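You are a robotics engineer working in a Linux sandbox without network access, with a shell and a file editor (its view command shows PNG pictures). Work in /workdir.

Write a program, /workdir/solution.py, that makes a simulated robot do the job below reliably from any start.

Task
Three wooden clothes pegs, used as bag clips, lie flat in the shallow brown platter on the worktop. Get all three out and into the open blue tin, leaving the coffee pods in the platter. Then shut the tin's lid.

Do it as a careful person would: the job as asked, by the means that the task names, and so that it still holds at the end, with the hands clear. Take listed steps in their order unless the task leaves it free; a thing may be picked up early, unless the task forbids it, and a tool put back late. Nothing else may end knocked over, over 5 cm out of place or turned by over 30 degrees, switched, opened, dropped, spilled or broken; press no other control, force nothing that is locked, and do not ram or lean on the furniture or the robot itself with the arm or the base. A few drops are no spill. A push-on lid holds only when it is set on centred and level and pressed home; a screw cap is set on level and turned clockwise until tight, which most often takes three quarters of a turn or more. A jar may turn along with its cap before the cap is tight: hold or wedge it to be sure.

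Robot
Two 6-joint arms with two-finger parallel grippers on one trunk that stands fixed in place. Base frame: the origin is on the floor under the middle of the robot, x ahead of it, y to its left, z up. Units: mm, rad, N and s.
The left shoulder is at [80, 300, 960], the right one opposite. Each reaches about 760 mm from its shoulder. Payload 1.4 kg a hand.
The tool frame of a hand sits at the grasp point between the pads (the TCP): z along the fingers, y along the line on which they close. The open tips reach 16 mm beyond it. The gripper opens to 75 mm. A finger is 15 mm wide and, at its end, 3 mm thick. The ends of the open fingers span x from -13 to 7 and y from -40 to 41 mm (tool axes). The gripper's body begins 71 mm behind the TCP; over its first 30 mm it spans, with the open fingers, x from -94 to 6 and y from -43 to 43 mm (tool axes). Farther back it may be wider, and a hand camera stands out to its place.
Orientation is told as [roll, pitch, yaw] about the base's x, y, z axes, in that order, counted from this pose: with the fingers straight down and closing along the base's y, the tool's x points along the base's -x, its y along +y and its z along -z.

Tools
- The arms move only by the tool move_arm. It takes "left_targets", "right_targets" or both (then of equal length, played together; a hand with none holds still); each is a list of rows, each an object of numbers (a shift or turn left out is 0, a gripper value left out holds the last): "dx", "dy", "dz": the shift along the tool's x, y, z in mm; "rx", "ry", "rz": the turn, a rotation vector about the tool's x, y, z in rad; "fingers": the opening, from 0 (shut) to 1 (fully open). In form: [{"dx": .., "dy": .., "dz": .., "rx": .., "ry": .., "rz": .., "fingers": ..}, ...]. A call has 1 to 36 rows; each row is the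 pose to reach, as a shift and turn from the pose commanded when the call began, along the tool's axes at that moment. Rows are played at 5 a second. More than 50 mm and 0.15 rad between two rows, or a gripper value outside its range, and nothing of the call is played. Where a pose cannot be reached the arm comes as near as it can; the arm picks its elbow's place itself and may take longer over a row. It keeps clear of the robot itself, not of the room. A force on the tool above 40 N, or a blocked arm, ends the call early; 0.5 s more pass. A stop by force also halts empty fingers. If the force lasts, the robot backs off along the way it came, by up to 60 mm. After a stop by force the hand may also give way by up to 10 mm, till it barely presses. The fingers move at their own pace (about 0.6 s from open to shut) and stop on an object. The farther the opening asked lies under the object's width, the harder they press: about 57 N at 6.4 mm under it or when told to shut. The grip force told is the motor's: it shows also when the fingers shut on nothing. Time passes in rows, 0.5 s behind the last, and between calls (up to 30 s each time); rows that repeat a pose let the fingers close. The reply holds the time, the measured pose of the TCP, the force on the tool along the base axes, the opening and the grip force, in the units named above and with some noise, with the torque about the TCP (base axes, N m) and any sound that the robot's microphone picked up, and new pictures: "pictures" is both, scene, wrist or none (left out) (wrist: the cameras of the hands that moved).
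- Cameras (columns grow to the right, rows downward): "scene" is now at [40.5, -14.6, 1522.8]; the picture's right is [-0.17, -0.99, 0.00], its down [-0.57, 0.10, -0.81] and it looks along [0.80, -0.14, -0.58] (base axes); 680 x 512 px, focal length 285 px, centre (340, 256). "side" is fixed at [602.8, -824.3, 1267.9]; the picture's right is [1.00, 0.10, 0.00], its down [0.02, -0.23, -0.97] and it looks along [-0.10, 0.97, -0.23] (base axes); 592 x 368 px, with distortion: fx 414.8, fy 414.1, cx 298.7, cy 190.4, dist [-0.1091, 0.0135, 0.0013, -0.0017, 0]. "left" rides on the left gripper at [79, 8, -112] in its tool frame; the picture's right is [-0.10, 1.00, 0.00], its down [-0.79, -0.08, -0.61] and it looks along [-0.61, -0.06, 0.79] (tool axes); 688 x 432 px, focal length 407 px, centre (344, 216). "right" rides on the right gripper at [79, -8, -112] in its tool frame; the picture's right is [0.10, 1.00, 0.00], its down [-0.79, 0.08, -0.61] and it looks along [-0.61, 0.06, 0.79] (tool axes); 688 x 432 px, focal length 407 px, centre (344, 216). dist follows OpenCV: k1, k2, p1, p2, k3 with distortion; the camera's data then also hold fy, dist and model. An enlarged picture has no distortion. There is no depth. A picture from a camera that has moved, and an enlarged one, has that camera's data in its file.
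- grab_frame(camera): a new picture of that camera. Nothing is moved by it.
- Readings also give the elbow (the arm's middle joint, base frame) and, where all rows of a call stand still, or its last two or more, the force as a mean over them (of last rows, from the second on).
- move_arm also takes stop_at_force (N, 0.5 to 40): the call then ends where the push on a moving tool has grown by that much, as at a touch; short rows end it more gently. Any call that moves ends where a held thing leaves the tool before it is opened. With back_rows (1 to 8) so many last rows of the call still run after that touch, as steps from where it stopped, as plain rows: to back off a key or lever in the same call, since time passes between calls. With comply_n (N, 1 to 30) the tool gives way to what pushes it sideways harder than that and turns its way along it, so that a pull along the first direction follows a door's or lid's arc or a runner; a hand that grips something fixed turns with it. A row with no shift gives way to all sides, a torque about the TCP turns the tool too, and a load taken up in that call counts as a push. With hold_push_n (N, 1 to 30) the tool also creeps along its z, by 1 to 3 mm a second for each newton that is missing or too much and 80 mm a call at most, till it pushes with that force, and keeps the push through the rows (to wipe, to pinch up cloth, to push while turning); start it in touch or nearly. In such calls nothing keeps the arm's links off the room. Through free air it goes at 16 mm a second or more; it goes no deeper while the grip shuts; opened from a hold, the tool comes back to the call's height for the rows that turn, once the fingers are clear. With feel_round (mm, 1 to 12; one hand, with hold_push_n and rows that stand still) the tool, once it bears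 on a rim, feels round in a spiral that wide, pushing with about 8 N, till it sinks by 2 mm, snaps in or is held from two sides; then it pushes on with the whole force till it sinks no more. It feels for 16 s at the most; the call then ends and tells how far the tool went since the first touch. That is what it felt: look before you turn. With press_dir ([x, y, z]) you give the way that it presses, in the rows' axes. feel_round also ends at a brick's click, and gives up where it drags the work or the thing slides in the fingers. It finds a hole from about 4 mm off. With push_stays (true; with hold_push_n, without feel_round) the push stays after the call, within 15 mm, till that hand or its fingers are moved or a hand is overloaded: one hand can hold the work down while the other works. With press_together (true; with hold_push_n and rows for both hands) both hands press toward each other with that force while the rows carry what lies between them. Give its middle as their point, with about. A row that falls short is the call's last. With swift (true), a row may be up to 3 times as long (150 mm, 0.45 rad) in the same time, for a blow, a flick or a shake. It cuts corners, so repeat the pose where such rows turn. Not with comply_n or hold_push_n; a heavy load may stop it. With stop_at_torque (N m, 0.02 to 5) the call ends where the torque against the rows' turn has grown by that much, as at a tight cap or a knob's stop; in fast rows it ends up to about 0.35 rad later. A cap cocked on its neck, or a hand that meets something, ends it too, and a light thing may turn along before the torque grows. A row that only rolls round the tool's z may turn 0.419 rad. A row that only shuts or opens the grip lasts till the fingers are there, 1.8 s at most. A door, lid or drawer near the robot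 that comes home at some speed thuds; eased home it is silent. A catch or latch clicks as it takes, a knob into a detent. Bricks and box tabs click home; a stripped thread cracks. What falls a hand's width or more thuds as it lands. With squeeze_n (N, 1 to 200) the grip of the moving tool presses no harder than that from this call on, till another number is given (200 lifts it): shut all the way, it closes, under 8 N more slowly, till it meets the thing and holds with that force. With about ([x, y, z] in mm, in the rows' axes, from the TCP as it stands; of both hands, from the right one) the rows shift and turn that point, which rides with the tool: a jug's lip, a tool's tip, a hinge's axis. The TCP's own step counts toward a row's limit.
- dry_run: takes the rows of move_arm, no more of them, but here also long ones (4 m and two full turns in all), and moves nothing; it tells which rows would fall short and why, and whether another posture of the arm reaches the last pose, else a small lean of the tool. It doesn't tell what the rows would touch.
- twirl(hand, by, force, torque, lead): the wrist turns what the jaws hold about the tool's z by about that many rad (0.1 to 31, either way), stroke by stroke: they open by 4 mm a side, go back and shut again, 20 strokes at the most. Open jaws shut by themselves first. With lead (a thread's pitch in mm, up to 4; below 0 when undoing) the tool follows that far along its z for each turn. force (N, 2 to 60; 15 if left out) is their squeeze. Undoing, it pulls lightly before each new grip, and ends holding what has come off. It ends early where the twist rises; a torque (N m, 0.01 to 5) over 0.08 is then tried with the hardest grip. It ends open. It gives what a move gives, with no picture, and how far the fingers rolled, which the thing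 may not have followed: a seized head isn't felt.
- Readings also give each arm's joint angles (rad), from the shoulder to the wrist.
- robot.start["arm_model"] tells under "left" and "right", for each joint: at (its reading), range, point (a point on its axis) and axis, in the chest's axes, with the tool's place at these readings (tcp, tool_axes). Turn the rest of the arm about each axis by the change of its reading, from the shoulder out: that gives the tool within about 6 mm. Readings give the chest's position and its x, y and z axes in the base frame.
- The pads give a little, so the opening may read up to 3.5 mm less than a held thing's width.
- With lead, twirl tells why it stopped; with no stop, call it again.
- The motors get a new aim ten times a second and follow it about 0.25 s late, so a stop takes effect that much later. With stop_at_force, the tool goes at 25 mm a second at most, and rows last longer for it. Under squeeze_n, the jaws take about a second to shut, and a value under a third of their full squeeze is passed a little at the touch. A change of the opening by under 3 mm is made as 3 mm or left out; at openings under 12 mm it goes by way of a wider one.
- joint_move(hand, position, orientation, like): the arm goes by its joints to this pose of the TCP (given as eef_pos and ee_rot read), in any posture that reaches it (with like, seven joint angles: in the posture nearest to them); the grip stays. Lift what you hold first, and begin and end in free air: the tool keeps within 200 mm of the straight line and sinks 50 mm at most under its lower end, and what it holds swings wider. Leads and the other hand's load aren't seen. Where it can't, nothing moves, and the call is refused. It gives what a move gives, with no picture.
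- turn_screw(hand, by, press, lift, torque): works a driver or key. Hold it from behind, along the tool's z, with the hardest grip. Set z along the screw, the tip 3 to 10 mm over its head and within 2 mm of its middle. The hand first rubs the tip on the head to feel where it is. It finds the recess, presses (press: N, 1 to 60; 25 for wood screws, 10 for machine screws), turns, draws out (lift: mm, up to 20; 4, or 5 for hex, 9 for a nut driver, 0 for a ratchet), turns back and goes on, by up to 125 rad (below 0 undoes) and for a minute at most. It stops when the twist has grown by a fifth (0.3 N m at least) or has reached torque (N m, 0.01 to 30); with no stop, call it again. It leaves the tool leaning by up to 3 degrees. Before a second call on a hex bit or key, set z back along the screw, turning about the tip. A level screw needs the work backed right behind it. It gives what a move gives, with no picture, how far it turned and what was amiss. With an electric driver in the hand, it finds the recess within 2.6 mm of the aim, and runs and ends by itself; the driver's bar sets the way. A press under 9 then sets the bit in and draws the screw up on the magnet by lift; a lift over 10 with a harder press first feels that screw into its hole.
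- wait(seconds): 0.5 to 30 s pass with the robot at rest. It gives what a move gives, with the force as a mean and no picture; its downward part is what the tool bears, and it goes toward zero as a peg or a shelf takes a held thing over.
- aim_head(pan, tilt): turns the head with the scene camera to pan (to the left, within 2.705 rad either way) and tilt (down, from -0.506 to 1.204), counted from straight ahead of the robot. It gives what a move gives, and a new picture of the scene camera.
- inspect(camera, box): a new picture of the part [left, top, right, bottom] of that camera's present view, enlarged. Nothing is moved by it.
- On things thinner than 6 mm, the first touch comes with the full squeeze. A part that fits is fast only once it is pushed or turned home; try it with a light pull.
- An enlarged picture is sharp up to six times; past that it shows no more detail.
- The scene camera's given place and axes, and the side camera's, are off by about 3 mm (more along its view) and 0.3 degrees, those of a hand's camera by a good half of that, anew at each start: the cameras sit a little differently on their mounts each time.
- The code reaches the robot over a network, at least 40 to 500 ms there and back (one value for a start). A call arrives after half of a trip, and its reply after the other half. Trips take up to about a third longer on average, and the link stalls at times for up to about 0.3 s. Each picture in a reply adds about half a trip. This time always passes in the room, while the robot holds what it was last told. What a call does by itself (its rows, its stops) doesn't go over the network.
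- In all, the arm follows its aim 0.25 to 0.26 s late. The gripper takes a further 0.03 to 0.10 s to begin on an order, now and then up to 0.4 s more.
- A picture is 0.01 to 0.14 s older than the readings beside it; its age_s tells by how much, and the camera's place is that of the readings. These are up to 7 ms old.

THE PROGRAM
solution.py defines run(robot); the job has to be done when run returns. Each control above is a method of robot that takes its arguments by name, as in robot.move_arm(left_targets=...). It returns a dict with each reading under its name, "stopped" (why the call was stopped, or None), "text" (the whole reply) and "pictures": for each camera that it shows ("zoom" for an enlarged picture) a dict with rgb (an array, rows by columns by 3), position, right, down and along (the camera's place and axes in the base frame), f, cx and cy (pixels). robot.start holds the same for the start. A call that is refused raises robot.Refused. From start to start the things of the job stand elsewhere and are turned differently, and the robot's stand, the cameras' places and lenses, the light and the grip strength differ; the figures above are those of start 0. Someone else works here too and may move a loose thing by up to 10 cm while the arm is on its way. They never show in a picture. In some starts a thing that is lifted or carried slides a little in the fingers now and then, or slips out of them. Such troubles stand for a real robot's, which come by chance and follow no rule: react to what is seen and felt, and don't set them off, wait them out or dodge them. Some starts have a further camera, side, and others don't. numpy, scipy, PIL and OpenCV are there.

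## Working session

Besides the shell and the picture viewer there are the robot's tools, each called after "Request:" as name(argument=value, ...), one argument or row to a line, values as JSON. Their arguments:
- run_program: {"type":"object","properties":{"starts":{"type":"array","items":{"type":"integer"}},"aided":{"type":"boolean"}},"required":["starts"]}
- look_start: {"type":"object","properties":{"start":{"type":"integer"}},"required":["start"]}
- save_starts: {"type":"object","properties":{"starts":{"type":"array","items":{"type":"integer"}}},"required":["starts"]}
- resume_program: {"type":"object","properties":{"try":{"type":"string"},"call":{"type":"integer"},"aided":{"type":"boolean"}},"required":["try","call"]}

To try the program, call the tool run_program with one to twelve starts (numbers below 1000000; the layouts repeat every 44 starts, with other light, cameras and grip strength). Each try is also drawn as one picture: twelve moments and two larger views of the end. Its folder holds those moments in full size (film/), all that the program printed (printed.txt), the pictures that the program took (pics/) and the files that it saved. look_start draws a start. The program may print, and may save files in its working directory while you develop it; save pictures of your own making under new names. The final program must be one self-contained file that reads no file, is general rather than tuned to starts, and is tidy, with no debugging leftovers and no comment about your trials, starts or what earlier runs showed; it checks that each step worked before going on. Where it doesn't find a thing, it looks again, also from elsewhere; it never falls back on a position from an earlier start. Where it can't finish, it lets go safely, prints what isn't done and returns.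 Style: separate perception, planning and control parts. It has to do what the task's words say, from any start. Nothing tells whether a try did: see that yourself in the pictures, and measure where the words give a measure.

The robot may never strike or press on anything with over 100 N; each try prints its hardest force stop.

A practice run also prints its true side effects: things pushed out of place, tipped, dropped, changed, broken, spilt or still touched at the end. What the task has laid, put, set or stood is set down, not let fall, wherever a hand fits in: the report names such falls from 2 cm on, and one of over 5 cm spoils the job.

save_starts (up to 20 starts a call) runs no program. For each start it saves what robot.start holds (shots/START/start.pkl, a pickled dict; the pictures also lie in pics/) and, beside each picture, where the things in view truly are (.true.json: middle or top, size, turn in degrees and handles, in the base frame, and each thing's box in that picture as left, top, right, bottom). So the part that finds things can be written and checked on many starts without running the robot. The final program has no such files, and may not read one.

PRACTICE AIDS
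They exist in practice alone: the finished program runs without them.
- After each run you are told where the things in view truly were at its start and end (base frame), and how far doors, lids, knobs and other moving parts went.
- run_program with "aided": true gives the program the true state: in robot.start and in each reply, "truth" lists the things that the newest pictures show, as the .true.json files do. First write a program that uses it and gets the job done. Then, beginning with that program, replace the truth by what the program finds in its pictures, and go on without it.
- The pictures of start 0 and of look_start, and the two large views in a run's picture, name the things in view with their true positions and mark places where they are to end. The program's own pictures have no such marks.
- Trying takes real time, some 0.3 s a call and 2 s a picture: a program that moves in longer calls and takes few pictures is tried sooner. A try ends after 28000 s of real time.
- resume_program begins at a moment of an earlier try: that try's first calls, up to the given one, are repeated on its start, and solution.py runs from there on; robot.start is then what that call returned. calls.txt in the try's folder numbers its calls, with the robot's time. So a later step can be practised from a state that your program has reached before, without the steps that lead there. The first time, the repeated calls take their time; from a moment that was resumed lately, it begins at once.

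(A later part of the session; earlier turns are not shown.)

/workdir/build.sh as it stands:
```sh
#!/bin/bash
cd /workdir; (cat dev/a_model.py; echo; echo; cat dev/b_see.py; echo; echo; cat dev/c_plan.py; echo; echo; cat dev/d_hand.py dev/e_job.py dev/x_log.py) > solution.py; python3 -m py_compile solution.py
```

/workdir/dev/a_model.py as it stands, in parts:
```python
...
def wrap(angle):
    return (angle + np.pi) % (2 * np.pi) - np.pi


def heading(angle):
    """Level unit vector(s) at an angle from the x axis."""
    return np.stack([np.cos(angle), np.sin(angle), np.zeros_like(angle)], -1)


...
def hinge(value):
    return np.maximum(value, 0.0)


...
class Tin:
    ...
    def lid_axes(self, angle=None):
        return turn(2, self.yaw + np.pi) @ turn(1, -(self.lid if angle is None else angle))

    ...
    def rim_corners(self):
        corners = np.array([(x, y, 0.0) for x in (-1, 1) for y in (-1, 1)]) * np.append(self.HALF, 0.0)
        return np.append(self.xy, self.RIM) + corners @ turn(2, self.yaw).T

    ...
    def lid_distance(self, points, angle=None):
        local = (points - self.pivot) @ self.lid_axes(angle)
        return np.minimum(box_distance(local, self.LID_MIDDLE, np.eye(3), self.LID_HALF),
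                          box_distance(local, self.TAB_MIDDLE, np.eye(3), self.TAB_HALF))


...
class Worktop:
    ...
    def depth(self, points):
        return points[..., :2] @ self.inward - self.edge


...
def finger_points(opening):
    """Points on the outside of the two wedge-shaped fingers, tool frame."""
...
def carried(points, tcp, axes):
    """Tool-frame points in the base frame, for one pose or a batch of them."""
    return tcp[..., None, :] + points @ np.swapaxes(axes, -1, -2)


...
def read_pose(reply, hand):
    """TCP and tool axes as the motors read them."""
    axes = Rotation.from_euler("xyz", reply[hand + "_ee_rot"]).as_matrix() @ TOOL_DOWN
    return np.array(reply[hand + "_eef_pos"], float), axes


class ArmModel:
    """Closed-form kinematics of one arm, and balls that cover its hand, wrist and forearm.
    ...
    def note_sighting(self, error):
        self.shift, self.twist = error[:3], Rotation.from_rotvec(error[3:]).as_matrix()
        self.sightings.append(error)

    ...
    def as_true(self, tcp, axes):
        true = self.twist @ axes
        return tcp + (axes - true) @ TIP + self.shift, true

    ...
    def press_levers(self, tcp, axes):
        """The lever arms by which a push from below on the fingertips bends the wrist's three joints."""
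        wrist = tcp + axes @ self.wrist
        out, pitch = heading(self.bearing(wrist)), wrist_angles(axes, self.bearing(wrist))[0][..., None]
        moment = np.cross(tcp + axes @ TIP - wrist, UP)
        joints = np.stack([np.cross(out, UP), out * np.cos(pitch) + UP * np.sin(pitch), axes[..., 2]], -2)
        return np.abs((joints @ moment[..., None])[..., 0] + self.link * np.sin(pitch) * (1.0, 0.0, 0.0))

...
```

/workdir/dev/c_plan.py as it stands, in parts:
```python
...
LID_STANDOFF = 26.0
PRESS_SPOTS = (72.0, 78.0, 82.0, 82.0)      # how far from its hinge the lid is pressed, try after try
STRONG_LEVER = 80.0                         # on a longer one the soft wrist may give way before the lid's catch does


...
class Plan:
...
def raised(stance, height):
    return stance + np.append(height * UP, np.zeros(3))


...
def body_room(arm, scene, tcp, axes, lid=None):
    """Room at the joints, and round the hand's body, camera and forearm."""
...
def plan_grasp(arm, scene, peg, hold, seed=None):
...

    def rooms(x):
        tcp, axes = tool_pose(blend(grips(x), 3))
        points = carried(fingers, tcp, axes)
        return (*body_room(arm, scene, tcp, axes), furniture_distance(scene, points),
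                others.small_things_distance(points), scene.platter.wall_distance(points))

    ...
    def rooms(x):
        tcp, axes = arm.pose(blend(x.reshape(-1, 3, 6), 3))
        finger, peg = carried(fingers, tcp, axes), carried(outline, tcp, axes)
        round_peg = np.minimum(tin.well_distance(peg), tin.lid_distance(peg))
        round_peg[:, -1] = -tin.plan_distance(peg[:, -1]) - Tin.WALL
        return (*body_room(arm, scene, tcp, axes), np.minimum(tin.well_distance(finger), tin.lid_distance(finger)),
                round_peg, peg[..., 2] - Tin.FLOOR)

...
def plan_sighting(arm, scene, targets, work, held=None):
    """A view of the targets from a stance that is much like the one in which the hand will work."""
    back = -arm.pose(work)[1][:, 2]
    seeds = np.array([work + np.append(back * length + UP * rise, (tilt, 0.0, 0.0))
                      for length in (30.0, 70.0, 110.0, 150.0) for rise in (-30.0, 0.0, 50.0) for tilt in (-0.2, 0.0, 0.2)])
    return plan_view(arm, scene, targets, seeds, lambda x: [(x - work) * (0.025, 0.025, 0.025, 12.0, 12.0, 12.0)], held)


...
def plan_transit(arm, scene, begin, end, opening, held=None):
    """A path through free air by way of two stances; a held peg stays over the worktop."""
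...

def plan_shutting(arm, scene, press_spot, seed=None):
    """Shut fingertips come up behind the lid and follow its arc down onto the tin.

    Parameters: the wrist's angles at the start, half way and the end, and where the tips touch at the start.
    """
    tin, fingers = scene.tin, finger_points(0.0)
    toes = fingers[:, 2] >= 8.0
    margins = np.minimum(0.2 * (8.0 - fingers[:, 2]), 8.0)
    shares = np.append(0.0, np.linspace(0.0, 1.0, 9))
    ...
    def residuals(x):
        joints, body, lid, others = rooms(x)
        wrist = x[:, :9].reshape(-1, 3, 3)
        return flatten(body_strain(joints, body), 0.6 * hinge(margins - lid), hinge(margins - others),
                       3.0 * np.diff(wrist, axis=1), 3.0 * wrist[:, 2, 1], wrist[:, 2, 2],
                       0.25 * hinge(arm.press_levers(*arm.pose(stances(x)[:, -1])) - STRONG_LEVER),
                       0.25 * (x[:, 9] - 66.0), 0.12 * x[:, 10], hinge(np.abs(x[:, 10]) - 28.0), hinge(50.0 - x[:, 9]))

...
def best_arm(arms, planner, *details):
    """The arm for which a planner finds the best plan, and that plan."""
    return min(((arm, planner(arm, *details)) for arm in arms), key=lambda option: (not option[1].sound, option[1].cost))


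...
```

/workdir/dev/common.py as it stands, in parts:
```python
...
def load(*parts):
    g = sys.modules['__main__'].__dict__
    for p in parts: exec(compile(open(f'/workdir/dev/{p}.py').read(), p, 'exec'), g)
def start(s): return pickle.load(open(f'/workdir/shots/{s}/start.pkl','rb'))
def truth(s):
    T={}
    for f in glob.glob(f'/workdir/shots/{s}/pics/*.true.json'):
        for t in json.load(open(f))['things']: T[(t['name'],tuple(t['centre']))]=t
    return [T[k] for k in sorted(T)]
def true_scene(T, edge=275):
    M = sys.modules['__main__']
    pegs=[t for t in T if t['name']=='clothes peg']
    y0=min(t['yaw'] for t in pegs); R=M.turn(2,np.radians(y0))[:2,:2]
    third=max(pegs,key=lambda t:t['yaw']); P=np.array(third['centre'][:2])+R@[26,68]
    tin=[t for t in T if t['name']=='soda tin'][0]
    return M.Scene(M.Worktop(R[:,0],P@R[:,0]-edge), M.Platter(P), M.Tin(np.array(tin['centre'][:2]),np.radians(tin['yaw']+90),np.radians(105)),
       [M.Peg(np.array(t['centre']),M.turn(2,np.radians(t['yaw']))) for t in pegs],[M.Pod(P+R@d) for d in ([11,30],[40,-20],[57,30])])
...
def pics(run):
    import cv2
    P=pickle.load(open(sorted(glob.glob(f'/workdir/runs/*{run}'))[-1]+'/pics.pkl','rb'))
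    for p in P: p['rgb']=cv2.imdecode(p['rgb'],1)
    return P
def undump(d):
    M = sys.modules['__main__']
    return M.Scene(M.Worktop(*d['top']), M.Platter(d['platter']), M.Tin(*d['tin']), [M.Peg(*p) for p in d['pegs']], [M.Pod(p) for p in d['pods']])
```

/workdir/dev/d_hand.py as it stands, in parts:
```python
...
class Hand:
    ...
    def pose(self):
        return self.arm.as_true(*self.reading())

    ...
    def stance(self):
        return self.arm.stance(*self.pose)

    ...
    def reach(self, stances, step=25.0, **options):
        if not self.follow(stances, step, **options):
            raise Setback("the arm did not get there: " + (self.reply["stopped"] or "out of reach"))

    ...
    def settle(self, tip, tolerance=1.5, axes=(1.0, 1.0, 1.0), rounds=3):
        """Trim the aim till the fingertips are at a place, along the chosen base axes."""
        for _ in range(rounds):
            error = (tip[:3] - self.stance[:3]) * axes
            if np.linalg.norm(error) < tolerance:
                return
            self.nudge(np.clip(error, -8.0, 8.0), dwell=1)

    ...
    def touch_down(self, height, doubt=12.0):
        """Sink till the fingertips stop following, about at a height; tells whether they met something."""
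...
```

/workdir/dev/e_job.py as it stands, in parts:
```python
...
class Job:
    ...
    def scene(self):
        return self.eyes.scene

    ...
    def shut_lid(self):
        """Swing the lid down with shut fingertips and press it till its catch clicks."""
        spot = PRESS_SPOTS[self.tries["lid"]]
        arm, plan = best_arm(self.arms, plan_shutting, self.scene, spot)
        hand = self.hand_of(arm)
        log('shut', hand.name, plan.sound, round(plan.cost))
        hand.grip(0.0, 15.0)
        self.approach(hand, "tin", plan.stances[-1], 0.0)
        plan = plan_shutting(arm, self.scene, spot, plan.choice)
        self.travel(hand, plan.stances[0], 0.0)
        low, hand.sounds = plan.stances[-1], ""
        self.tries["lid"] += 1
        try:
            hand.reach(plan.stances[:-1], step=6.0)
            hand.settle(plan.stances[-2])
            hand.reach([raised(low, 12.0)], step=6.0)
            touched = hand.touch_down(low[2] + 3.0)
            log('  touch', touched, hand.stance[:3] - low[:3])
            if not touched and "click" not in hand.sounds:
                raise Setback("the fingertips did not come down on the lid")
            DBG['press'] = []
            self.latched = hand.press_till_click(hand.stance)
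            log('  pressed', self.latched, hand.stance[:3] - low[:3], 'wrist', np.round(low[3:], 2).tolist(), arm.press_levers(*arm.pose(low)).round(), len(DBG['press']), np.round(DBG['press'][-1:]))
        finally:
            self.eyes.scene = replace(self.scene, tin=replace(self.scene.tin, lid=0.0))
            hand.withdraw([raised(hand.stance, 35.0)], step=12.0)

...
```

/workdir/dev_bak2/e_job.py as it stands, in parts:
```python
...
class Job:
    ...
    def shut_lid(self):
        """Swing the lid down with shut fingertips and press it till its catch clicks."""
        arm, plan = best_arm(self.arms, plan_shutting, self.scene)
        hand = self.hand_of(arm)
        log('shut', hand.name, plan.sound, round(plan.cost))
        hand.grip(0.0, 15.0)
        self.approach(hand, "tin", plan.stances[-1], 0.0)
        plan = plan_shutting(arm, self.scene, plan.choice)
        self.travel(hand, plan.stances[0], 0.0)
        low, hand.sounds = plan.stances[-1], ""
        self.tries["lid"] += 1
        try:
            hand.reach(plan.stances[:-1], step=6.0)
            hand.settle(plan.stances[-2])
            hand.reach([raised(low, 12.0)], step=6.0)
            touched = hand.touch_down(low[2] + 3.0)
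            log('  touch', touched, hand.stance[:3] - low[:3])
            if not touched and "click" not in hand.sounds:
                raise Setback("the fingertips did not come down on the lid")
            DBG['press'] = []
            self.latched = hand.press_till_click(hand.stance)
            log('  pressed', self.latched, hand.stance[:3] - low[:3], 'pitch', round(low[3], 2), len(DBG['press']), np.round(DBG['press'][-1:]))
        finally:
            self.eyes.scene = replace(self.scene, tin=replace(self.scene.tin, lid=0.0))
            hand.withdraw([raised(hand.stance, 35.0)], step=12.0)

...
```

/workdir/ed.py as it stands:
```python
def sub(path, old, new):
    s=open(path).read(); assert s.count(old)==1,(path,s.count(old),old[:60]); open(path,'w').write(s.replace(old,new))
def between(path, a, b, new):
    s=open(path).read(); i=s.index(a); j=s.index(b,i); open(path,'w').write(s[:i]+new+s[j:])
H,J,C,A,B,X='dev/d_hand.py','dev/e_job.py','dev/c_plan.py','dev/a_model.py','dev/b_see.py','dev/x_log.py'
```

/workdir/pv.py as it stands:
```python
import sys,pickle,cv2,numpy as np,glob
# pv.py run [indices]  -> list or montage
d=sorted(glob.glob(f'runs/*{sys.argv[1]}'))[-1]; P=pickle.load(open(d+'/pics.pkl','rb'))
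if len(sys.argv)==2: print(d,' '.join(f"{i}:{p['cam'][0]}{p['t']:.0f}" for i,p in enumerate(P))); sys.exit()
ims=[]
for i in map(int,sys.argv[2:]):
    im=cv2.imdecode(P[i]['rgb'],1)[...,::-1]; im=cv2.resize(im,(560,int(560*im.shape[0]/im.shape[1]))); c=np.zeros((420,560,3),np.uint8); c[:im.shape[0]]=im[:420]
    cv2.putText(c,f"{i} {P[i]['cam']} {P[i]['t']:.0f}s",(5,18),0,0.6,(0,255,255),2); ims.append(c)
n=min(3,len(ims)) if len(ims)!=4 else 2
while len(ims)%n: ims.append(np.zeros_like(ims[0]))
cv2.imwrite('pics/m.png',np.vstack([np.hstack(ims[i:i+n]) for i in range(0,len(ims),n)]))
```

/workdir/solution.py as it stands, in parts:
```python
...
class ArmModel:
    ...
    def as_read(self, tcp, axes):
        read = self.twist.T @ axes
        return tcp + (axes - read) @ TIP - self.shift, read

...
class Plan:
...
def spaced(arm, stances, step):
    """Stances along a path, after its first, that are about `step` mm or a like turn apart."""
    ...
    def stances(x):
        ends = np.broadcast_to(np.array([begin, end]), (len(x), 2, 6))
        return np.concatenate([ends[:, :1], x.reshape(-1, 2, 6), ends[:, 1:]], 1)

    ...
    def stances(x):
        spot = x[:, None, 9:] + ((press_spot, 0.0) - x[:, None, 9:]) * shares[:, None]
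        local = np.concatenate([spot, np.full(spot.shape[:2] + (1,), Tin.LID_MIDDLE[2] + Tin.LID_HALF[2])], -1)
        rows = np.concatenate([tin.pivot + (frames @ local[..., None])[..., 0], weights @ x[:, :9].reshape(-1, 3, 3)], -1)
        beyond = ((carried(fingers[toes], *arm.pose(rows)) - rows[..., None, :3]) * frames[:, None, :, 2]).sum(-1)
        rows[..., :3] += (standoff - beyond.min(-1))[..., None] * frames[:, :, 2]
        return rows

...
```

View /workdir/runs/023_start119/film.png

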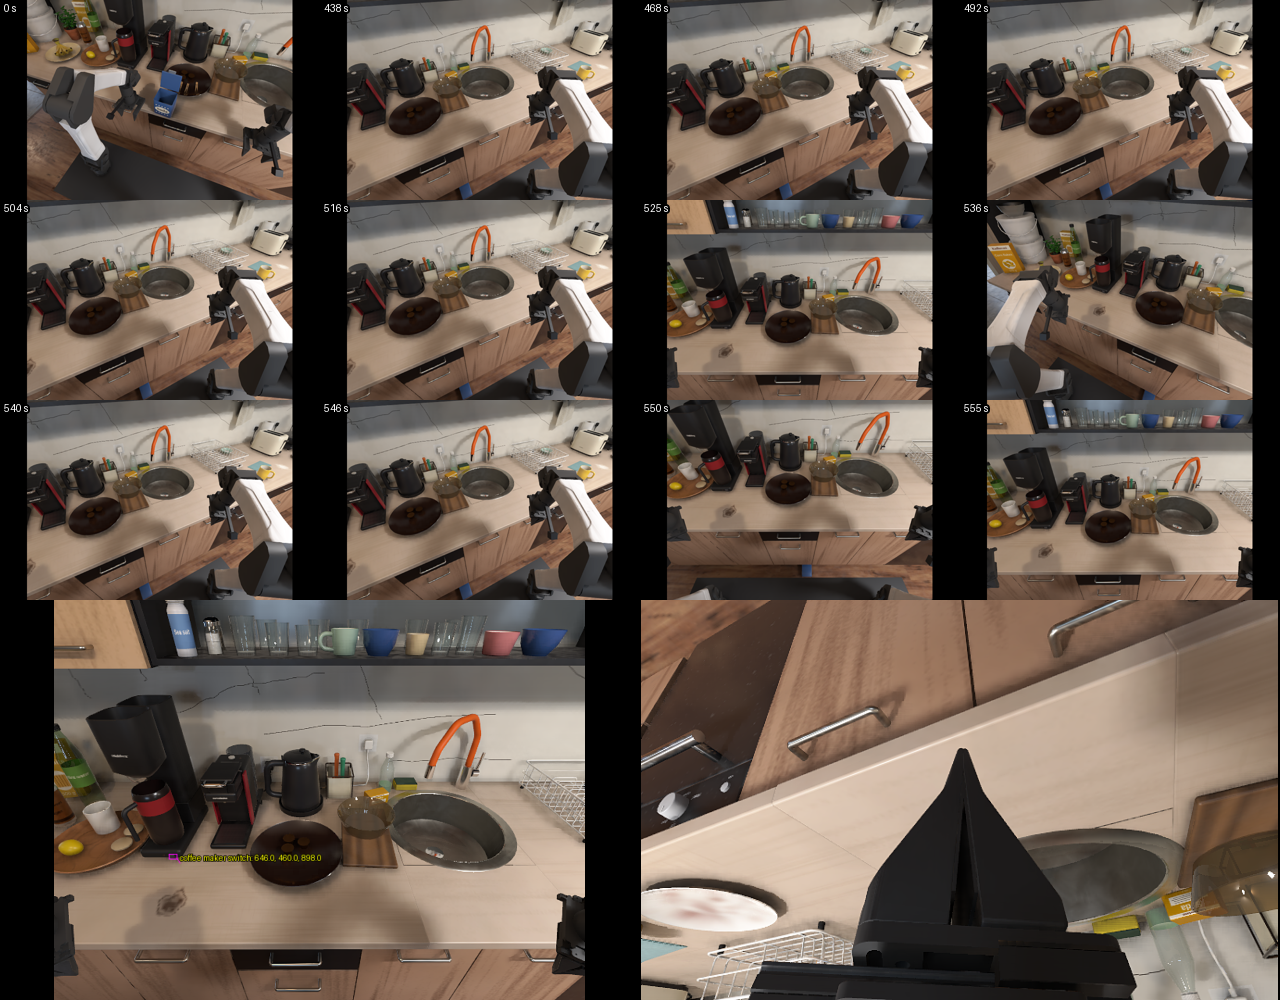

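```bash
cd /workdir && python3 pv.py 023_start119 135 137 141 143; cat > t11.py <<'E'
import os,sys; sys.path.insert(0,'dev')
from common import *
load('a_model','c_plan')
P=pics('023_start119'); p=P[143]; sc=undump(p['scene']); st=start(31); A=ArmModel(st,'right'); A.note_sighting(p['scene']['err']['right'][-1])
print(sc.worktop, sc.worktop.depth(sc.tin.xy), p['scene']['err']['right'])
pl=plan_shutting(ArmModel(st,'right'),sc,72.); pl=plan_shutting(A,sc,72.,pl.choice)
print(pl.stances, pl.choice); print('at',A.stance(*A.as_true(*read_pose(p['reply'],'right'))))
tin=sc.tin; f=finger_points(0.); sh=np.append(0,np.linspace(0,1,9))
for s,a in zip(pl.stances,tin.lid*(1-sh)):
    tcp,ax=A.pose(s); pts=carried(f,tcp,ax); loc=(pts-tin.pivot)@tin.lid_axes(a); k=np.argmin(tin.lid_distance(pts,a)); j,b=body_room(A,sc,tcp,ax,a)
    print(round(np.degrees(a)),f[k],loc[k],'tool z in lid frame',ax[:,2]@tin.lid_axes(a),b.min().round(),b.argmin())
E
python3 t11.py
```

```text
Worktop(inward=array([ 1., -0.]), edge=np.float64(382.625)) 34.26845021763256 [array([ -1.54, -12.1 ,  -3.38,  -0.07,   0.04,  -0.04])]
[[ 517.98  126.27 1048.13    1.39    0.91    1.71]
 [ 492.91  127.78 1054.86    1.39    0.91    1.71]
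 [ 479.15  128.72 1061.28    1.33    0.93    1.71]
 [ 463.48  129.78 1064.35    1.28    0.95    1.71]
 [ 446.77  130.9  1063.38    1.22    0.97    1.71]
 [ 430.21  132.01 1058.03    1.17    0.99    1.71]
 [ 415.47  133.01 1048.78    0.99    0.8     1.64]
 [ 403.31  133.86 1035.97    0.81    0.61    1.56]
 [ 394.82  134.48 1021.37    0.63    0.42    1.49]
 [ 389.94  134.89 1005.3     0.46    0.23    1.41]] [ 1.39  0.91  1.71  1.17  0.99  1.71  0.46  0.23  1.41 64.93  0.9 ]
at [ 520.3   124.87 1050.14    1.39    0.9     1.69]
105 [ 7.  3. 16.] [68.04  1.42 32.98] tool z in lid frame [-0.15 -0.98 -0.12] 23.0 22
105 [ 7.  3. 16.] [68.05  1.62  6.99] tool z in lid frame [-0.16 -0.98 -0.15] 40.0 22
92 [ 7. -3. 16.] [65.29  2.77  6.98] tool z in lid frame [-0.15 -0.96 -0.22] 42.0 22
79 [ 7. -3. 16.] [68.47  2.97  6.98] tool z in lid frame [-0.11 -0.95 -0.3 ] 44.0 22
66 [ 7. -3. 16.] [71.49  3.17  6.98] tool z in lid frame [-0.05 -0.93 -0.37] 48.0 22
53 [ 7. -3. 16.] [74.15  3.35  6.99] tool z in lid frame [ 0.05 -0.91 -0.42] 52.0 22
39 [ 7. -3. 16.] [76.5   2.03  7.  ] tool z in lid frame [-0.06 -0.89 -0.45] 54.0 15
26 [ 7. -3. 16.] [78.23  0.91  7.  ] tool z in lid frame [-0.14 -0.82 -0.56] 54.0 15
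13 [-8. -3. 16.] [65.04  3.99  7.  ] tool z in lid frame [-0.14 -0.68 -0.72] 54.0 15
0 [-8. -3. 16.] [66.53  4.77  7.  ] tool z in lid frame [-0.05 -0.48 -0.87] 54.0 15
```

View /workdir/pics/m.png

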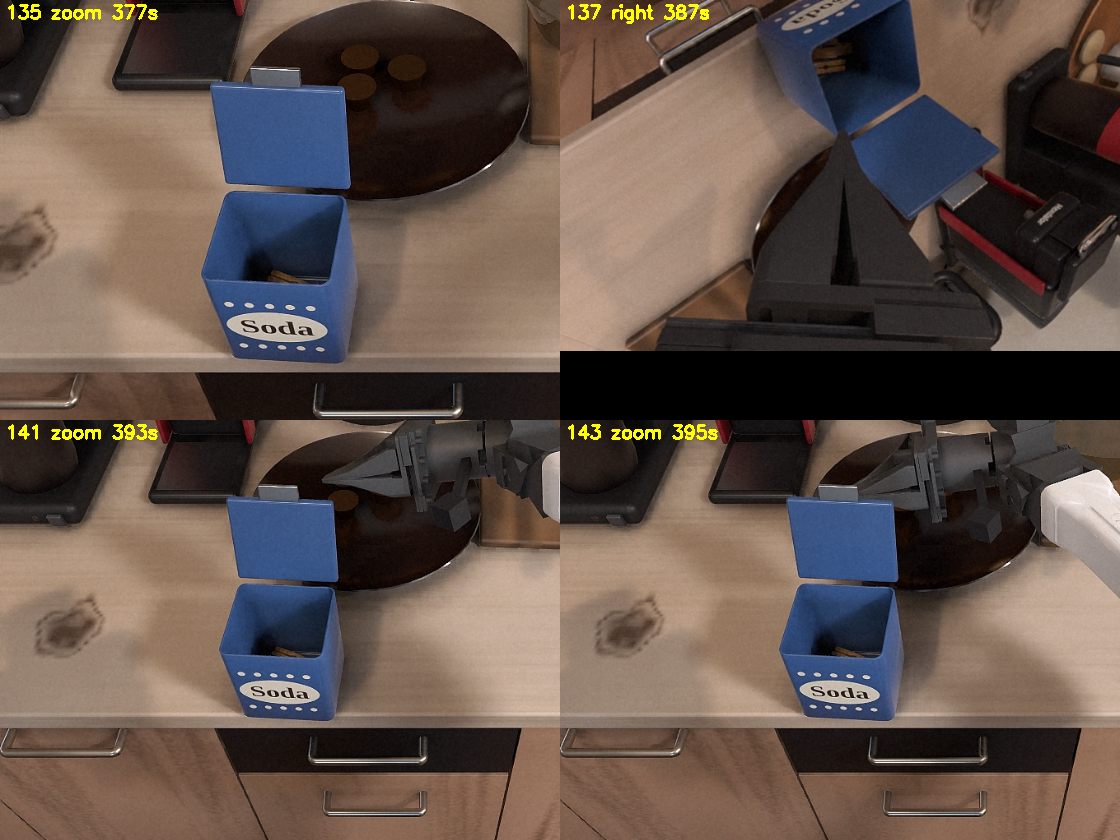

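```bash
cd /workdir && cat >> t11.py <<'E'
rows=spaced(A,np.vstack([pl.stances[0],pl.stances[:-1]]),6.0)
poses=list(zip(*A.as_read(*A.pose(np.vstack([pl.stances[0],rows]))))); calls=[]
for i in range(0,len(rows),3):
    tcp,axes=poses[i]
    calls.append([dict(zip(("dx","dy","dz","rx","ry","rz"),map(float,(*((p-tcp)@axes),*Rotation.from_matrix(axes.T@a).as_rotvec())))) for p,a in poses[i+1:i+4]])
open('solution.py','w').write(f'''import numpy as np, cv2
CALLS={calls}
WANT={[poses[min(i+3,len(rows))][0].round(1).tolist() for i in range(0,len(rows),3)]}
def run(robot):
    for k,(c,w) in enumerate(zip(CALLS,WANT)):
        r=robot.move_arm(right_targets=c)
        z=robot.inspect(camera='scene',box=[200,170,370,298])
        print(k,np.round(np.subtract(r['right_eef_pos'],w)),r['right_force'],[(t['name'],t['centre'],t.get('yaw'),t.get('angle')) for t in z.get('truth',[]) if 'tin' in t['name']],[l for l in r['text'].splitlines() if 'heard' in l])
''')
print(len(rows))
E
python3 t11.py | tail -1
```

```text
36
```

Request:
resume_program(
  try="023_start119",
  call=425,
  aided=true,
)

```text
start 119: the program ran to its end; ended at 411 s after 24 calls; force stops 0; side effects: none; picture: runs/024_start119/film.png
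truly, at the start (base frame, mm): clothes peg middle [605.0, 95.0, 891.0], turned 0.0 degrees; soda tin middle [416.0, 133.0, 937.0], turned -93.0 degrees; clothes peg middle [602.0, 55.0, 891.0], turned 0.0 degrees; clothes peg middle [634.0, 2.0, 891.0], turned 8.0 degrees; soda tin lid middle [477.0, 129.0, 1040.0], turned to 105.0 degrees (shut 0.0, open 105.0); coffee maker switch middle [646.0, 460.0, 898.0], turned to -10.0 degrees (shut -10.0, open 10.0); cutlery drawer middle [600.0, 62.0, 728.0], slid to 0.0 (shut 0.0, open 368.0); sink left door middle [425.0, -278.0, 494.0], turned to 0.0 degrees (shut 0.0, open 105.0); coffee pod middle [671.0, 100.0, 897.0], turned 0.0 degrees; platter middle [660.0, 70.0, 899.0], turned 0.0 degrees; baking cupboard door middle [425.0, 412.0, 494.0], turned to 0.0 degrees (shut 0.0, open 105.0)
truly, at the end (base frame, mm): clothes peg middle [426.0, 140.0, 890.0], turned 68.0 degrees; soda tin middle [416.0, 133.0, 937.0], turned -93.0 degrees; clothes peg middle [406.0, 129.0, 889.0], turned 66.0 degrees; clothes peg middle [437.0, 126.0, 889.0], turned 66.0 degrees; soda tin lid middle [415.0, 133.0, 1002.0], turned to 2.6 degrees (shut 0.0, open 105.0); platter middle [660.0, 70.0, 899.0], turned 0.0 degrees; coffee pod middle [671.0, 100.0, 897.0], turned 0.0 degrees; coffee pod middle [700.0, 50.0, 897.0], turned 0.0 degrees; coffee pod middle [717.0, 100.0, 897.0], turned 0.0 degrees; cutlery drawer middle [600.0, 62.0, 728.0], slid to 0.0 (shut 0.0, open 368.0); pod machine lid middle [777.0, 300.0, 1123.0], turned to -0.0 degrees (shut 0.0, open 100.0); coffee maker switch middle [646.0, 460.0, 898.0], turned to -10.0 degrees (shut -10.0, open 10.0)
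truly, parts that move: soda tin lid turns from 0 (shut) to 105 (open) degrees: 105 at the start, 2.6 to 105 on the way, 2.6 at the end; coffee maker switch turns from -10 (shut) to 10 (open) degrees: -10 at the start, -10 to -10 on the way, -10 at the end; cutlery drawer slides from 0 (shut) to 368 (open) mm: 0 at the start, 0 to 0 on the way, 0 at the end; sink left door turns from 0 (shut) to 105 (open) degrees: 0 at the start, 0 to 0 on the way, 0 at the end; baking cupboard door turns from 0 (shut) to 105 (open) degrees: 0 at the start, 0 to 0 on the way, 0 at the end; pod machine lid turns from 0 (shut) to 100 (open) degrees: -0 at the start, -0 to -0 on the way, -0 at the end; pod coffee machine cup key slides from 0 (shut) to 3 (open) mm: -0 at the start, -0 to -0 on the way, -0 at the end; kettle lid turns from 0 (shut) to 82 (open) degrees: -0 at the start, -0 to -0 on the way, -0 at the end
0 [ 4.  0. -8.] [9.6, 4.3, 0.4] [('soda tin', [416.0, 133.0, 937.0], -93.0, None), ('soda tin lid', [477.0, 129.0, 1040.0], None, None)] []
1 [  5.   1. -11.] [0.2, 0.7, -2.2] [('soda tin', [416.0, 133.0, 937.0], -93.0, None), ('soda tin lid', [477.0, 129.0, 1040.0], None, None)] []
2 [ 6. -0. -9.] [4.6, 2.0, -1.2] [('soda tin', [416.0, 133.0, 937.0], -93.0, None), ('soda tin lid', [471.0, 130.0, 1042.0], None, None)] []
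3 [ 4. -1. -7.] [-10.7, -4.7, -2.1] [('soda tin', [416.0, 133.0, 937.0], -93.0, None), ('soda tin lid', [452.0, 131.0, 1042.0], None, None)] []
4 [ 3. -1. -0.] [-8.6, -3.5, -1.6] [('soda tin', [416.0, 133.0, 937.0], -93.0, None), ('soda tin lid', [438.0, 132.0, 1037.0], None, None)] []
5 [ 3. -1. -6.] [2.8, 0.0, -0.9] [('soda tin', [416.0, 133.0, 937.0], -93.0, None), ('soda tin lid', [430.0, 132.0, 1031.0], None, None)] []
6 [ 4. -1. -6.] [2.5, 0.1, -0.3] [('soda tin', [416.0, 133.0, 937.0], -93.0, None), ('soda tin lid', [426.0, 132.0, 1027.0], None, None)] []
7 [ 3.  0. -5.] [10.5, 4.8, 1.0] [('soda tin', [416.0, 133.0, 937.0], -93.0, None), ('soda tin lid', [422.0, 133.0, 1021.0], None, None)] []
8 [ 2.  0. -6.] [1.2, -0.4, -0.4] [('soda tin', [416.0, 133.0, 937.0], -93.0, None), ('soda tin lid', [418.0, 133.0, 1015.0], None, None)] []
9 [ 2. -1. -8.] [-2.5, -1.8, -2.7] [('soda tin', [416.0, 133.0, 937.0], -93.0, None), ('soda tin lid', [415.0, 133.0, 1006.0], None, None)] []
10 [ 0. -0. -6.] [4.7, 2.3, -0.2] [('soda tin', [416.0, 133.0, 937.0], -93.0, None), ('soda tin lid', [415.0, 133.0, 1002.0], None, None)] []
11 [0. 0. 1.] [0.3, -0.8, -0.4] [('soda tin', [416.0, 133.0, 937.0], -93.0, None), ('soda tin lid', [415.0, 133.0, 1002.0], None, None)] []
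```

```bash
cd /workdir && cat > t12.py <<'E'
exec(open('t11.py').read().split("tin=sc.tin;")[0].replace('print(','(')) 
rows=spaced(A,np.vstack([pl.stances[0],pl.stances[:-1]]),6.0)
poses=list(zip(*A.as_read(*A.pose(np.vstack([pl.stances[0],rows]))))); calls=[]
cuts=[0]+list(map(int,sys.argv[1:]))
for i,j in zip(cuts,cuts[1:]):
    tcp,axes=poses[i]
    calls.append([dict(zip(("dx","dy","dz","rx","ry","rz"),map(float,(*((p-tcp)@axes),*Rotation.from_matrix(axes.T@a).as_rotvec())))) for p,a in poses[i+1:j+1]])
open('solution.py','w').write(f'''import numpy as np, cv2
CALLS={calls}
WANT={[poses[j][0].round(1).tolist() for j in cuts[1:]]}
def run(robot):
    for k,(c,w) in enumerate(zip(CALLS,WANT)):
        r=robot.move_arm(right_targets=c,pictures='scene')
        z=robot.inspect(camera='scene',box=[200,170,370,298])
        print(k,np.round(np.subtract(r['right_eef_pos'],w)),r['right_force'],[(t['name'],t['centre'],t.get('yaw')) for t in z.get('truth',[]) if 'tin' in t['name']],[l for l in r['text'].splitlines() if 'heard' in l])
''')
E
python3 t12.py 36
```

```text
(no output)
```

Request:
resume_program(
  try="023_start119",
  call=425,
  aided=true,
)

```text
start 119: the program ran to its end; ended at 403 s after 2 calls; force stops 0; side effects: none; picture: runs/025_start119/film.png
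truly, at the start (base frame, mm): clothes peg middle [605.0, 95.0, 891.0], turned 0.0 degrees; soda tin middle [416.0, 133.0, 937.0], turned -93.0 degrees; clothes peg middle [602.0, 55.0, 891.0], turned 0.0 degrees; clothes peg middle [634.0, 2.0, 891.0], turned 8.0 degrees; soda tin lid middle [477.0, 129.0, 1040.0], turned to 105.0 degrees (shut 0.0, open 105.0); coffee maker switch middle [646.0, 460.0, 898.0], turned to -10.0 degrees (shut -10.0, open 10.0); cutlery drawer middle [600.0, 62.0, 728.0], slid to 0.0 (shut 0.0, open 368.0); sink left door middle [425.0, -278.0, 494.0], turned to 0.0 degrees (shut 0.0, open 105.0); coffee pod middle [671.0, 100.0, 897.0], turned 0.0 degrees; platter middle [660.0, 70.0, 899.0], turned 0.0 degrees; baking cupboard door middle [425.0, 412.0, 494.0], turned to 0.0 degrees (shut 0.0, open 105.0)
truly, at the end (base frame, mm): soda tin middle [416.0, 133.0, 937.0], turned -93.0 degrees; soda tin lid middle [415.0, 133.0, 1002.0], turned to 2.6 degrees (shut 0.0, open 105.0); platter middle [660.0, 70.0, 899.0], turned 0.0 degrees; coffee pod middle [671.0, 100.0, 897.0], turned 0.0 degrees; coffee pod middle [700.0, 50.0, 897.0], turned 0.0 degrees; coffee pod middle [717.0, 100.0, 897.0], turned 0.0 degrees; cutlery drawer middle [600.0, 62.0, 728.0], slid to 0.0 (shut 0.0, open 368.0); pod machine lid middle [777.0, 300.0, 1123.0], turned to -0.0 degrees (shut 0.0, open 100.0); coffee maker switch middle [646.0, 460.0, 898.0], turned to -10.0 degrees (shut -10.0, open 10.0)
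truly, parts that move: soda tin lid turns from 0 (shut) to 105 (open) degrees: 105 at the start, 2.6 to 105 on the way, 2.6 at the end; coffee maker switch turns from -10 (shut) to 10 (open) degrees: -10 at the start, -10 to -10 on the way, -10 at the end; cutlery drawer slides from 0 (shut) to 368 (open) mm: 0 at the start, 0 to 0 on the way, 0 at the end; sink left door turns from 0 (shut) to 105 (open) degrees: 0 at the start, 0 to 0 on the way, 0 at the end; baking cupboard door turns from 0 (shut) to 105 (open) degrees: 0 at the start, 0 to 0 on the way, 0 at the end; pod machine lid turns from 0 (shut) to 100 (open) degrees: -0 at the start, -0 to -0 on the way, -0 at the end; pod coffee machine cup key slides from 0 (shut) to 3 (open) mm: -0 at the start, -0 to -0 on the way, -0 at the end; kettle lid turns from 0 (shut) to 82 (open) degrees: -0 at the start, -0 to -0 on the way, -0 at the end
0 [1. 1. 0.] [-0.2, -0.8, 0.1] [('soda tin', [416.0, 133.0, 937.0], -93.0), ('soda tin lid', [415.0, 133.0, 1002.0], None)] []
```

```bash
cd /workdir && ls runs/023_start119 runs/025_start119; cat > solution.py <<'E'
def run(robot):
    print(robot.start['text'])
E
```

```text
runs/023_start119:
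calls.txt
film
film.png
log.txt
pics
pics.pkl
printed.txt
solution.py

runs/025_start119:
calls.txt
film
film.png
pics
printed.txt
solution.py
```

Request:
resume_program(
  try="023_start119",
  call=426,
)

```text
start 119: the program ran to its end; ended at 403 s after 0 calls; force stops 0; side effects: soda tin tipped; soda tin was pushed out of place; soda tin was dropped, not set down; picture: runs/026_start119/film.png
truly, at the start (base frame, mm): clothes peg middle [605.0, 95.0, 891.0], turned 0.0 degrees; soda tin middle [416.0, 133.0, 937.0], turned -93.0 degrees; clothes peg middle [602.0, 55.0, 891.0], turned 0.0 degrees; clothes peg middle [634.0, 2.0, 891.0], turned 8.0 degrees; soda tin lid middle [477.0, 129.0, 1040.0], turned to 105.0 degrees (shut 0.0, open 105.0); coffee maker switch middle [646.0, 460.0, 898.0], turned to -10.0 degrees (shut -10.0, open 10.0); cutlery drawer middle [600.0, 62.0, 728.0], slid to 0.0 (shut 0.0, open 368.0); sink left door middle [425.0, -278.0, 494.0], turned to 0.0 degrees (shut 0.0, open 105.0); coffee pod middle [671.0, 100.0, 897.0], turned 0.0 degrees; platter middle [660.0, 70.0, 899.0], turned 0.0 degrees; baking cupboard door middle [425.0, 412.0, 494.0], turned to 0.0 degrees (shut 0.0, open 105.0)
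truly, at the end (base frame, mm): soda tin middle [293.0, 4.0, 82.0], turned 17.0 degrees; soda tin lid middle [334.0, -4.0, 132.0], turned to 2.8 degrees (shut 0.0, open 105.0); platter middle [660.0, 70.0, 899.0], turned 0.0 degrees; coffee pod middle [671.0, 100.0, 897.0], turned 0.0 degrees; coffee pod middle [700.0, 50.0, 897.0], turned 0.0 degrees; coffee pod middle [717.0, 100.0, 897.0], turned 0.0 degrees; cutlery drawer middle [600.0, 62.0, 728.0], slid to 0.0 (shut 0.0, open 368.0); coffee maker switch middle [646.0, 460.0, 898.0], turned to -10.0 degrees (shut -10.0, open 10.0); pod machine lid middle [777.0, 300.0, 1123.0], turned to -0.0 degrees (shut 0.0, open 100.0)
truly, parts that move: soda tin lid turns from 0 (shut) to 105 (open) degrees: 105 at the start, 2.8 to 105 on the way, 2.8 at the end; coffee maker switch turns from -10 (shut) to 10 (open) degrees: -10 at the start, -10 to -10 on the way, -10 at the end; cutlery drawer slides from 0 (shut) to 368 (open) mm: 0 at the start, 0 to 0 on the way, 0 at the end; sink left door turns from 0 (shut) to 105 (open) degrees: 0 at the start, 0 to 0 on the way, 0 at the end; baking cupboard door turns from 0 (shut) to 105 (open) degrees: 0 at the start, 0 to 0 on the way, 0 at the end; pod machine lid turns from 0 (shut) to 100 (open) degrees: -0 at the start, -0 to -0 on the way, -0 at the end; pod coffee machine cup key slides from 0 (shut) to 3 (open) mm: -0 at the start, -0 to -0 on the way, -0 at the end; kettle lid turns from 0 (shut) to 82 (open) degrees: -0 at the start, -0 to -0 on the way, -0 at the end
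time_s: 403.0
left_eef_pos: [251.5, 412.2, 1050.2]
left_ee_rot: [-0.068, -0.377, 0.593]
left_force: [2.0, 0.3, 1.7]
left_wrist_torque: [0.05, 0.01, 0.01]
left_grip_width: 0.0
left_gripper_force: 2.4
left_joint angles: [-0.579, -0.33, 0.0, 1.819, 1.274, 1.508, 0.014]
left_elbow: [5.0, 264.1, 1210.0]
right_eef_pos: [395.9, 135.2, 1032.0]
right_ee_rot: [0.777, 0.271, -0.277]
right_force: [-2.3, -1.8, -3.2]
right_wrist_torque: [0.06, 0.0, 0.01]
right_grip_width: 0.0
right_gripper_force: 21.6
right_joint angles: [0.679, 0.707, 0.0, 0.963, 0.88, 0.976, 1.253]
right_elbow: [208.9, -179.9, 1161.0]
right joints allow a turn about the tool's z of: [0.698, -3.316]
chest position: [-0.1, -0.1, 959.8]
chest axes: [[1.0, 0.0, 0.0], [0.0, 1.0, 0.0], [0.0, 0.0, 1.0]]
head pan, tilt: [0.0, 0.848]
heard: thud, thud, thud, thud
```

Request:
save_starts(
  starts=[119],
)

```text
shots/119: start.pkl, pics/000_scene.true.json, pics/000_right.true.json, pics/000_left.true.json, pics/000_side.true.json
```

```bash
cd /workdir && sed -i 's/st=start(31)/st=start(119)/' t11.py && sed -i "s/print(k,np.round/print(k,r['right_eef_pos'],r['right_ee_rot'],np.round/" t12.py && python3 t12.py 36 && python3 t11.py | head -14; python3 t12.py 36
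```

```text
Worktop(inward=array([ 1., -0.]), edge=np.float64(382.625)) 34.26845021763256 [array([ -1.54, -12.1 ,  -3.38,  -0.07,   0.04,  -0.04])]
[[ 517.99  126.29 1048.13    1.39    0.91    1.7 ]
 [ 492.92  127.8  1054.86    1.39    0.91    1.7 ]
 [ 479.15  128.74 1061.28    1.33    0.93    1.71]
 [ 463.48  129.8  1064.35    1.28    0.95    1.71]
 [ 446.77  130.91 1063.39    1.22    0.97    1.71]
 [ 430.21  132.02 1058.03    1.17    0.99    1.71]
 [ 415.47  133.02 1048.78    0.99    0.8     1.64]
 [ 403.31  133.86 1035.98    0.81    0.61    1.56]
 [ 394.82  134.49 1021.36    0.64    0.42    1.49]
 [ 389.94  134.89 1005.3     0.46    0.23    1.41]] [ 1.39  0.91  1.7   1.17  0.99  1.71  0.46  0.23  1.41 64.94  0.88]
at [ 520.3   124.87 1050.14    1.39    0.9     1.69]
105 [ 7.  3. 16.] [68.05  1.4  32.98] tool z in lid frame [-0.15 -0.98 -0.12] 23.0 22
105 [ 7.  3. 16.] [68.05  1.6   6.99] tool z in lid frame [-0.16 -0.98 -0.15] 40.0 22
```

Request:
resume_program(
  try="023_start119",
  call=425,
  aided=true,
)

```text
start 119: the program ran to its end; ended at 403 s after 2 calls; force stops 0; side effects: none; picture: runs/028_start119/film.png
truly, at the start (base frame, mm): clothes peg middle [605.0, 95.0, 891.0], turned 0.0 degrees; soda tin middle [416.0, 133.0, 937.0], turned -93.0 degrees; clothes peg middle [602.0, 55.0, 891.0], turned 0.0 degrees; clothes peg middle [634.0, 2.0, 891.0], turned 8.0 degrees; soda tin lid middle [477.0, 129.0, 1040.0], turned to 105.0 degrees (shut 0.0, open 105.0); coffee maker switch middle [646.0, 460.0, 898.0], turned to -10.0 degrees (shut -10.0, open 10.0); cutlery drawer middle [600.0, 62.0, 728.0], slid to 0.0 (shut 0.0, open 368.0); sink left door middle [425.0, -278.0, 494.0], turned to 0.0 degrees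 (shut 0.0, open 105.0); coffee pod middle [671.0, 100.0, 897.0], turned 0.0 degrees; platter middle [660.0, 70.0, 899.0], turned 0.0 degrees; baking cupboard door middle [425.0, 412.0, 494.0], turned to 0.0 degrees (shut 0.0, open 105.0)
truly, at the end (base frame, mm): soda tin middle [416.0, 133.0, 937.0], turned -93.0 degrees; soda tin lid middle [415.0, 133.0, 1002.0], turned to 2.7 degrees (shut 0.0, open 105.0); platter middle [660.0, 70.0, 899.0], turned 0.0 degrees; coffee pod middle [671.0, 100.0, 897.0], turned 0.0 degrees; coffee pod middle [700.0, 50.0, 897.0], turned 0.0 degrees; coffee pod middle [717.0, 100.0, 897.0], turned 0.0 degrees; cutlery drawer middle [600.0, 62.0, 728.0], slid to 0.0 (shut 0.0, open 368.0); pod machine lid middle [777.0, 300.0, 1123.0], turned to -0.0 degrees (shut 0.0, open 100.0); coffee maker switch middle [646.0, 460.0, 898.0], turned to -10.0 degrees (shut -10.0, open 10.0)
truly, parts that move: soda tin lid turns from 0 (shut) to 105 (open) degrees: 105 at the start, 2.7 to 105 on the way, 2.7 at the end; coffee maker switch turns from -10 (shut) to 10 (open) degrees: -10 at the start, -10 to -10 on the way, -10 at the end; cutlery drawer slides from 0 (shut) to 368 (open) mm: 0 at the start, 0 to 0 on the way, 0 at the end; sink left door turns from 0 (shut) to 105 (open) degrees: 0 at the start, 0 to 0 on the way, 0 at the end; baking cupboard door turns from 0 (shut) to 105 (open) degrees: 0 at the start, 0 to 0 on the way, 0 at the end; pod machine lid turns from 0 (shut) to 100 (open) degrees: -0 at the start, -0 to -0 on the way, -0 at the end; pod coffee machine cup key slides from 0 (shut) to 3 (open) mm: -0 at the start, -0 to -0 on the way, -0 at the end; kettle lid turns from 0 (shut) to 82 (open) degrees: -0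 at the start, -0 to -0 on the way, -0 at the end
0 [396.2, 134.6, 1037.7] [0.789, 0.265, -0.271] [ 1. -1.  2.] [-5.1, -4.3, -2.2] [('soda tin', [416.0, 133.0, 937.0], -93.0), ('soda tin lid', [415.0, 133.0, 1002.0], None)] []
```

```bash
cd /workdir && python3 - <<'E'
from ed import *
sub(C,'''PRESS_SPOTS = (72.0, 78.0, 82.0, 82.0)      # how far from its hinge the lid is pressed, try after try
STRONG_LEVER = 80.0                         # on a longer one the soft wrist may give way before the lid's catch does
''','''LID_AJAR = 0.5                              # the lid's swing ends here; from there the fingertips sink straight down
''')
between(C,'def plan_shutting(','    def rooms(x):\n        tcp, axes = arm.pose(stances(x))\n        points = carried(fingers','''def press_spot(scene):
    """How far from its hinge the lid is pressed: near its front, but well over the worktop, whose edge the tin may overhang."""
    spots = np.arange(72.0, 44.0, -1.0)
    depths = scene.worktop.depth(scene.tin.pivot - spots[:, None] * heading(scene.tin.yaw))
    return spots[np.argmax(np.minimum(depths, 26.0))]


def plan_shutting(arm, scene, seed=None):
    """Shut fingertips come up behind the lid, follow its arc till it is ajar, and sink onto the tin.

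    Parameters: the wrist's angles at the arc's start, middle and end, and where the tips touch at the start.
    """
    tin, fingers, last_spot = scene.tin, finger_points(0.0), press_spot(scene)
    toes = fingers[:, 2] >= 8.0
    margins = np.minimum(0.2 * (8.0 - fingers[:, 2]), 8.0)
    shares = np.array([0.0, *np.linspace(0.0, 1.0, 7), 1.0, 1.0])
    angles = np.append(LID_AJAR + hinge(tin.lid - LID_AJAR) * (1.0 - shares[:-2]), (LID_AJAR / 2, 0.0))
    frames = tin.lid_axes(angles)
    weights = np.column_stack([np.interp(shares, (0.0, 0.5, 1.0), column) for column in np.eye(3)])
    standoff = np.append(LID_STANDOFF, np.zeros(9))

    def stances(x):
        spot = x[:, None, 9:] + ((last_spot, 0.0) - x[:, None, 9:]) * shares[:, None] ** 2
        local = np.concatenate([spot, np.full(spot.shape[:2] + (1,), Tin.LID_MIDDLE[2] + Tin.LID_HALF[2])], -1)
        rows = np.concatenate([tin.pivot + (frames @ local[..., None])[..., 0], weights @ x[:, :9].reshape(-1, 3, 3)], -1)
        beyond = ((carried(fingers[toes], *arm.pose(rows)) - rows[..., None, :3]) * frames[:, None, :, 2]).sum(-1)
        rows[..., :3] += (standoff - beyond.min(-1))[..., None] * frames[:, :, 2]
        return rows

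''')
sub(C,'''                       0.25 * hinge(arm.press_levers(*arm.pose(stances(x)[:, -1])) - STRONG_LEVER),
''','''                       0.25 * hinge(levers - 1.1 * last_spot),
''')
sub(C,'''        wrist = x[:, :9].reshape(-1, 3, 3)
''','''        wrist = x[:, :9].reshape(-1, 3, 3)
        levers = arm.press_levers(*arm.pose(stances(x)[:, -1]))     # on long ones the soft wrist gives way before the catch
''')
sub(J,'''        spot = PRESS_SPOTS[self.tries["lid"]]
        arm, plan = best_arm(self.arms, plan_shutting, self.scene, spot)
''','''        arm, plan = best_arm(self.arms, plan_shutting, self.scene)
''')
sub(J,'plan_shutting(arm, self.scene, spot, plan.choice)','plan_shutting(arm, self.scene, plan.choice)')
sub(J,'''        low, hand.sounds = plan.stances[-1], ""
''','''        (*arc, _, low), hand.sounds = plan.stances, ""
        poised = np.array([*low[:2], *arc[-1][2:]])
''')
sub(J,'''            hand.reach(plan.stances[:-1], step=6.0)
            hand.settle(plan.stances[-2])
            hand.reach([raised(low, 12.0)], step=6.0)
            touched = hand.touch_down(low[2] + 3.0)
''','''            hand.reach([*arc, poised], step=6.0)
            hand.settle(poised, axes=(1.0, 1.0, 0.0))
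            touched = hand.touch_down(low[2] + 4.0, doubt=16.0)
''')
E
cat > t_lid.py <<'E'
import os; os.environ['OMP_NUM_THREADS']='1'; os.environ['OPENBLAS_NUM_THREADS']='1'
import sys; sys.path.insert(0,'dev')
from common import *
load('a_model','c_plan')
for s in (list(map(int,sys.argv[1:])) or range(44)):
    st=start(s); sc=true_scene(truth(s)); t0=time.time()
    P=[(plan_shutting(A,sc),A) for A in (ArmModel(st,h) for h in ('left','right'))]
    p,A=min(P,key=lambda p:(not p[0].sound,p[0].cost)); g=plan_sighting(A,sc,sc.tin.rim_corners(),p.stances[-1]); t=plan_transit(A,sc,g.stances[0],p.stances[0],0)
    lev=A.press_levers(*A.pose(p.stances[-1])); sp=press_spot(sc)
    if lev.max()>1.25*sp or p.cost>15 or sp<72 or not (p.sound and t.sound): print(s,sc.tin.xy,round(np.degrees(wrap(sc.tin.yaw))),A.hand[0],p.sound,[round(q[0].cost) for q in P],sp,lev.round(),p.stances[0,3:],p.stances[-1,3:],g.sound,t.sound)
E
python3 t_lid.py
```

```text
0 [545. -63.] 0 r True [200, 59] 72.0 [88. 92. 17.] [0.87 0.39 2.05] [0.45 0.25 1.73] True True
4 [425.  73.] -43 r True [45, 23] 64.0 [84. 82. 24.] [0.9 0.8 0.6] [0.6  0.35 0.59] True True
8 [591.  23.] 161 l True [111, 186] 72.0 [111. 104.  39.] [ 1.27 -0.33 -1.21] [ 1.03 -0.66 -1.21] True True
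13 [629.  82.] -43 l True [331, 535] 69.0 [119. 105.  32.] [1.28 0.42 2.05] [0.79 0.44 1.48] True True
19 [436. 158.] -49 l True [25, 67] 72.0 [79. 23. 10.] [ 0.62  0.93 -1.38] [ 0.38  0.33 -1.19] True True
20 [426. 102.] -61 l True [26, 36] 72.0 [62. 79.  9.] [ 0.6   0.88 -1.36] [ 0.43  0.61 -1.2 ] True True
22 [575.  40.] -162 l True [95, 250] 72.0 [111. 101.  34.] [1.19 0.4  1.2 ] [0.86 0.52 0.92] True True
25 [451. 208.] -7 l True [47, 280] 72.0 [44. 37.  3.] [ 0.63 -0.5   0.74] [ 0.34 -0.32  0.55] True True
27 [ 587. -156.] -36 r True [6141, 138] 59.0 [ 86. 100.  19.] [ 1.21  0.97 -0.09] [0.77 0.64 0.01] True True
31 [416. 133.] -3 l True [37, 197] 50.0 [54. 38.  3.] [ 0.58 -0.49  0.64] [ 0.38 -0.32  0.53] True True
32 [438. 172.] 15 l True [23, 214] 72.0 [63. 80.  9.] [ 0.61 -0.91  1.32] [ 0.44 -0.61  1.2 ] True True
34 [393. 146.] -3 l True [37, 48] 72.0 [79. 27. 10.] [ 0.6  -0.92  1.42] [ 0.39 -0.35  1.19] True True
35 [435. 154.] 0 l True [37, 156] 69.0 [47. 45.  4.] [ 0.61 -0.49  0.65] [ 0.37 -0.36  0.55] True True
36 [ 598. -141.] 124 r True [1044, 46] 72.0 [96. 92.  3.] [ 1.31 -1.04  0.16] [ 1.31 -1.04  0.16] True True
37 [483. 206.] 24 l True [22, 684] 72.0 [70. 80. 10.] [ 0.66 -0.9   1.28] [ 0.47 -0.62  1.2 ] True True
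41 [439. 181.] -8 l True [44, 176] 72.0 [79.  6.  5.] [ 0.62 -0.43  0.65] [ 0.45 -0.16  0.59] True True
43 [426. 251.] 46 l True [4, 1166] 66.0 [72. 73. 20.] [ 0.56 -0.88 -1.09] [ 0.46 -0.17 -1.07] True True
```

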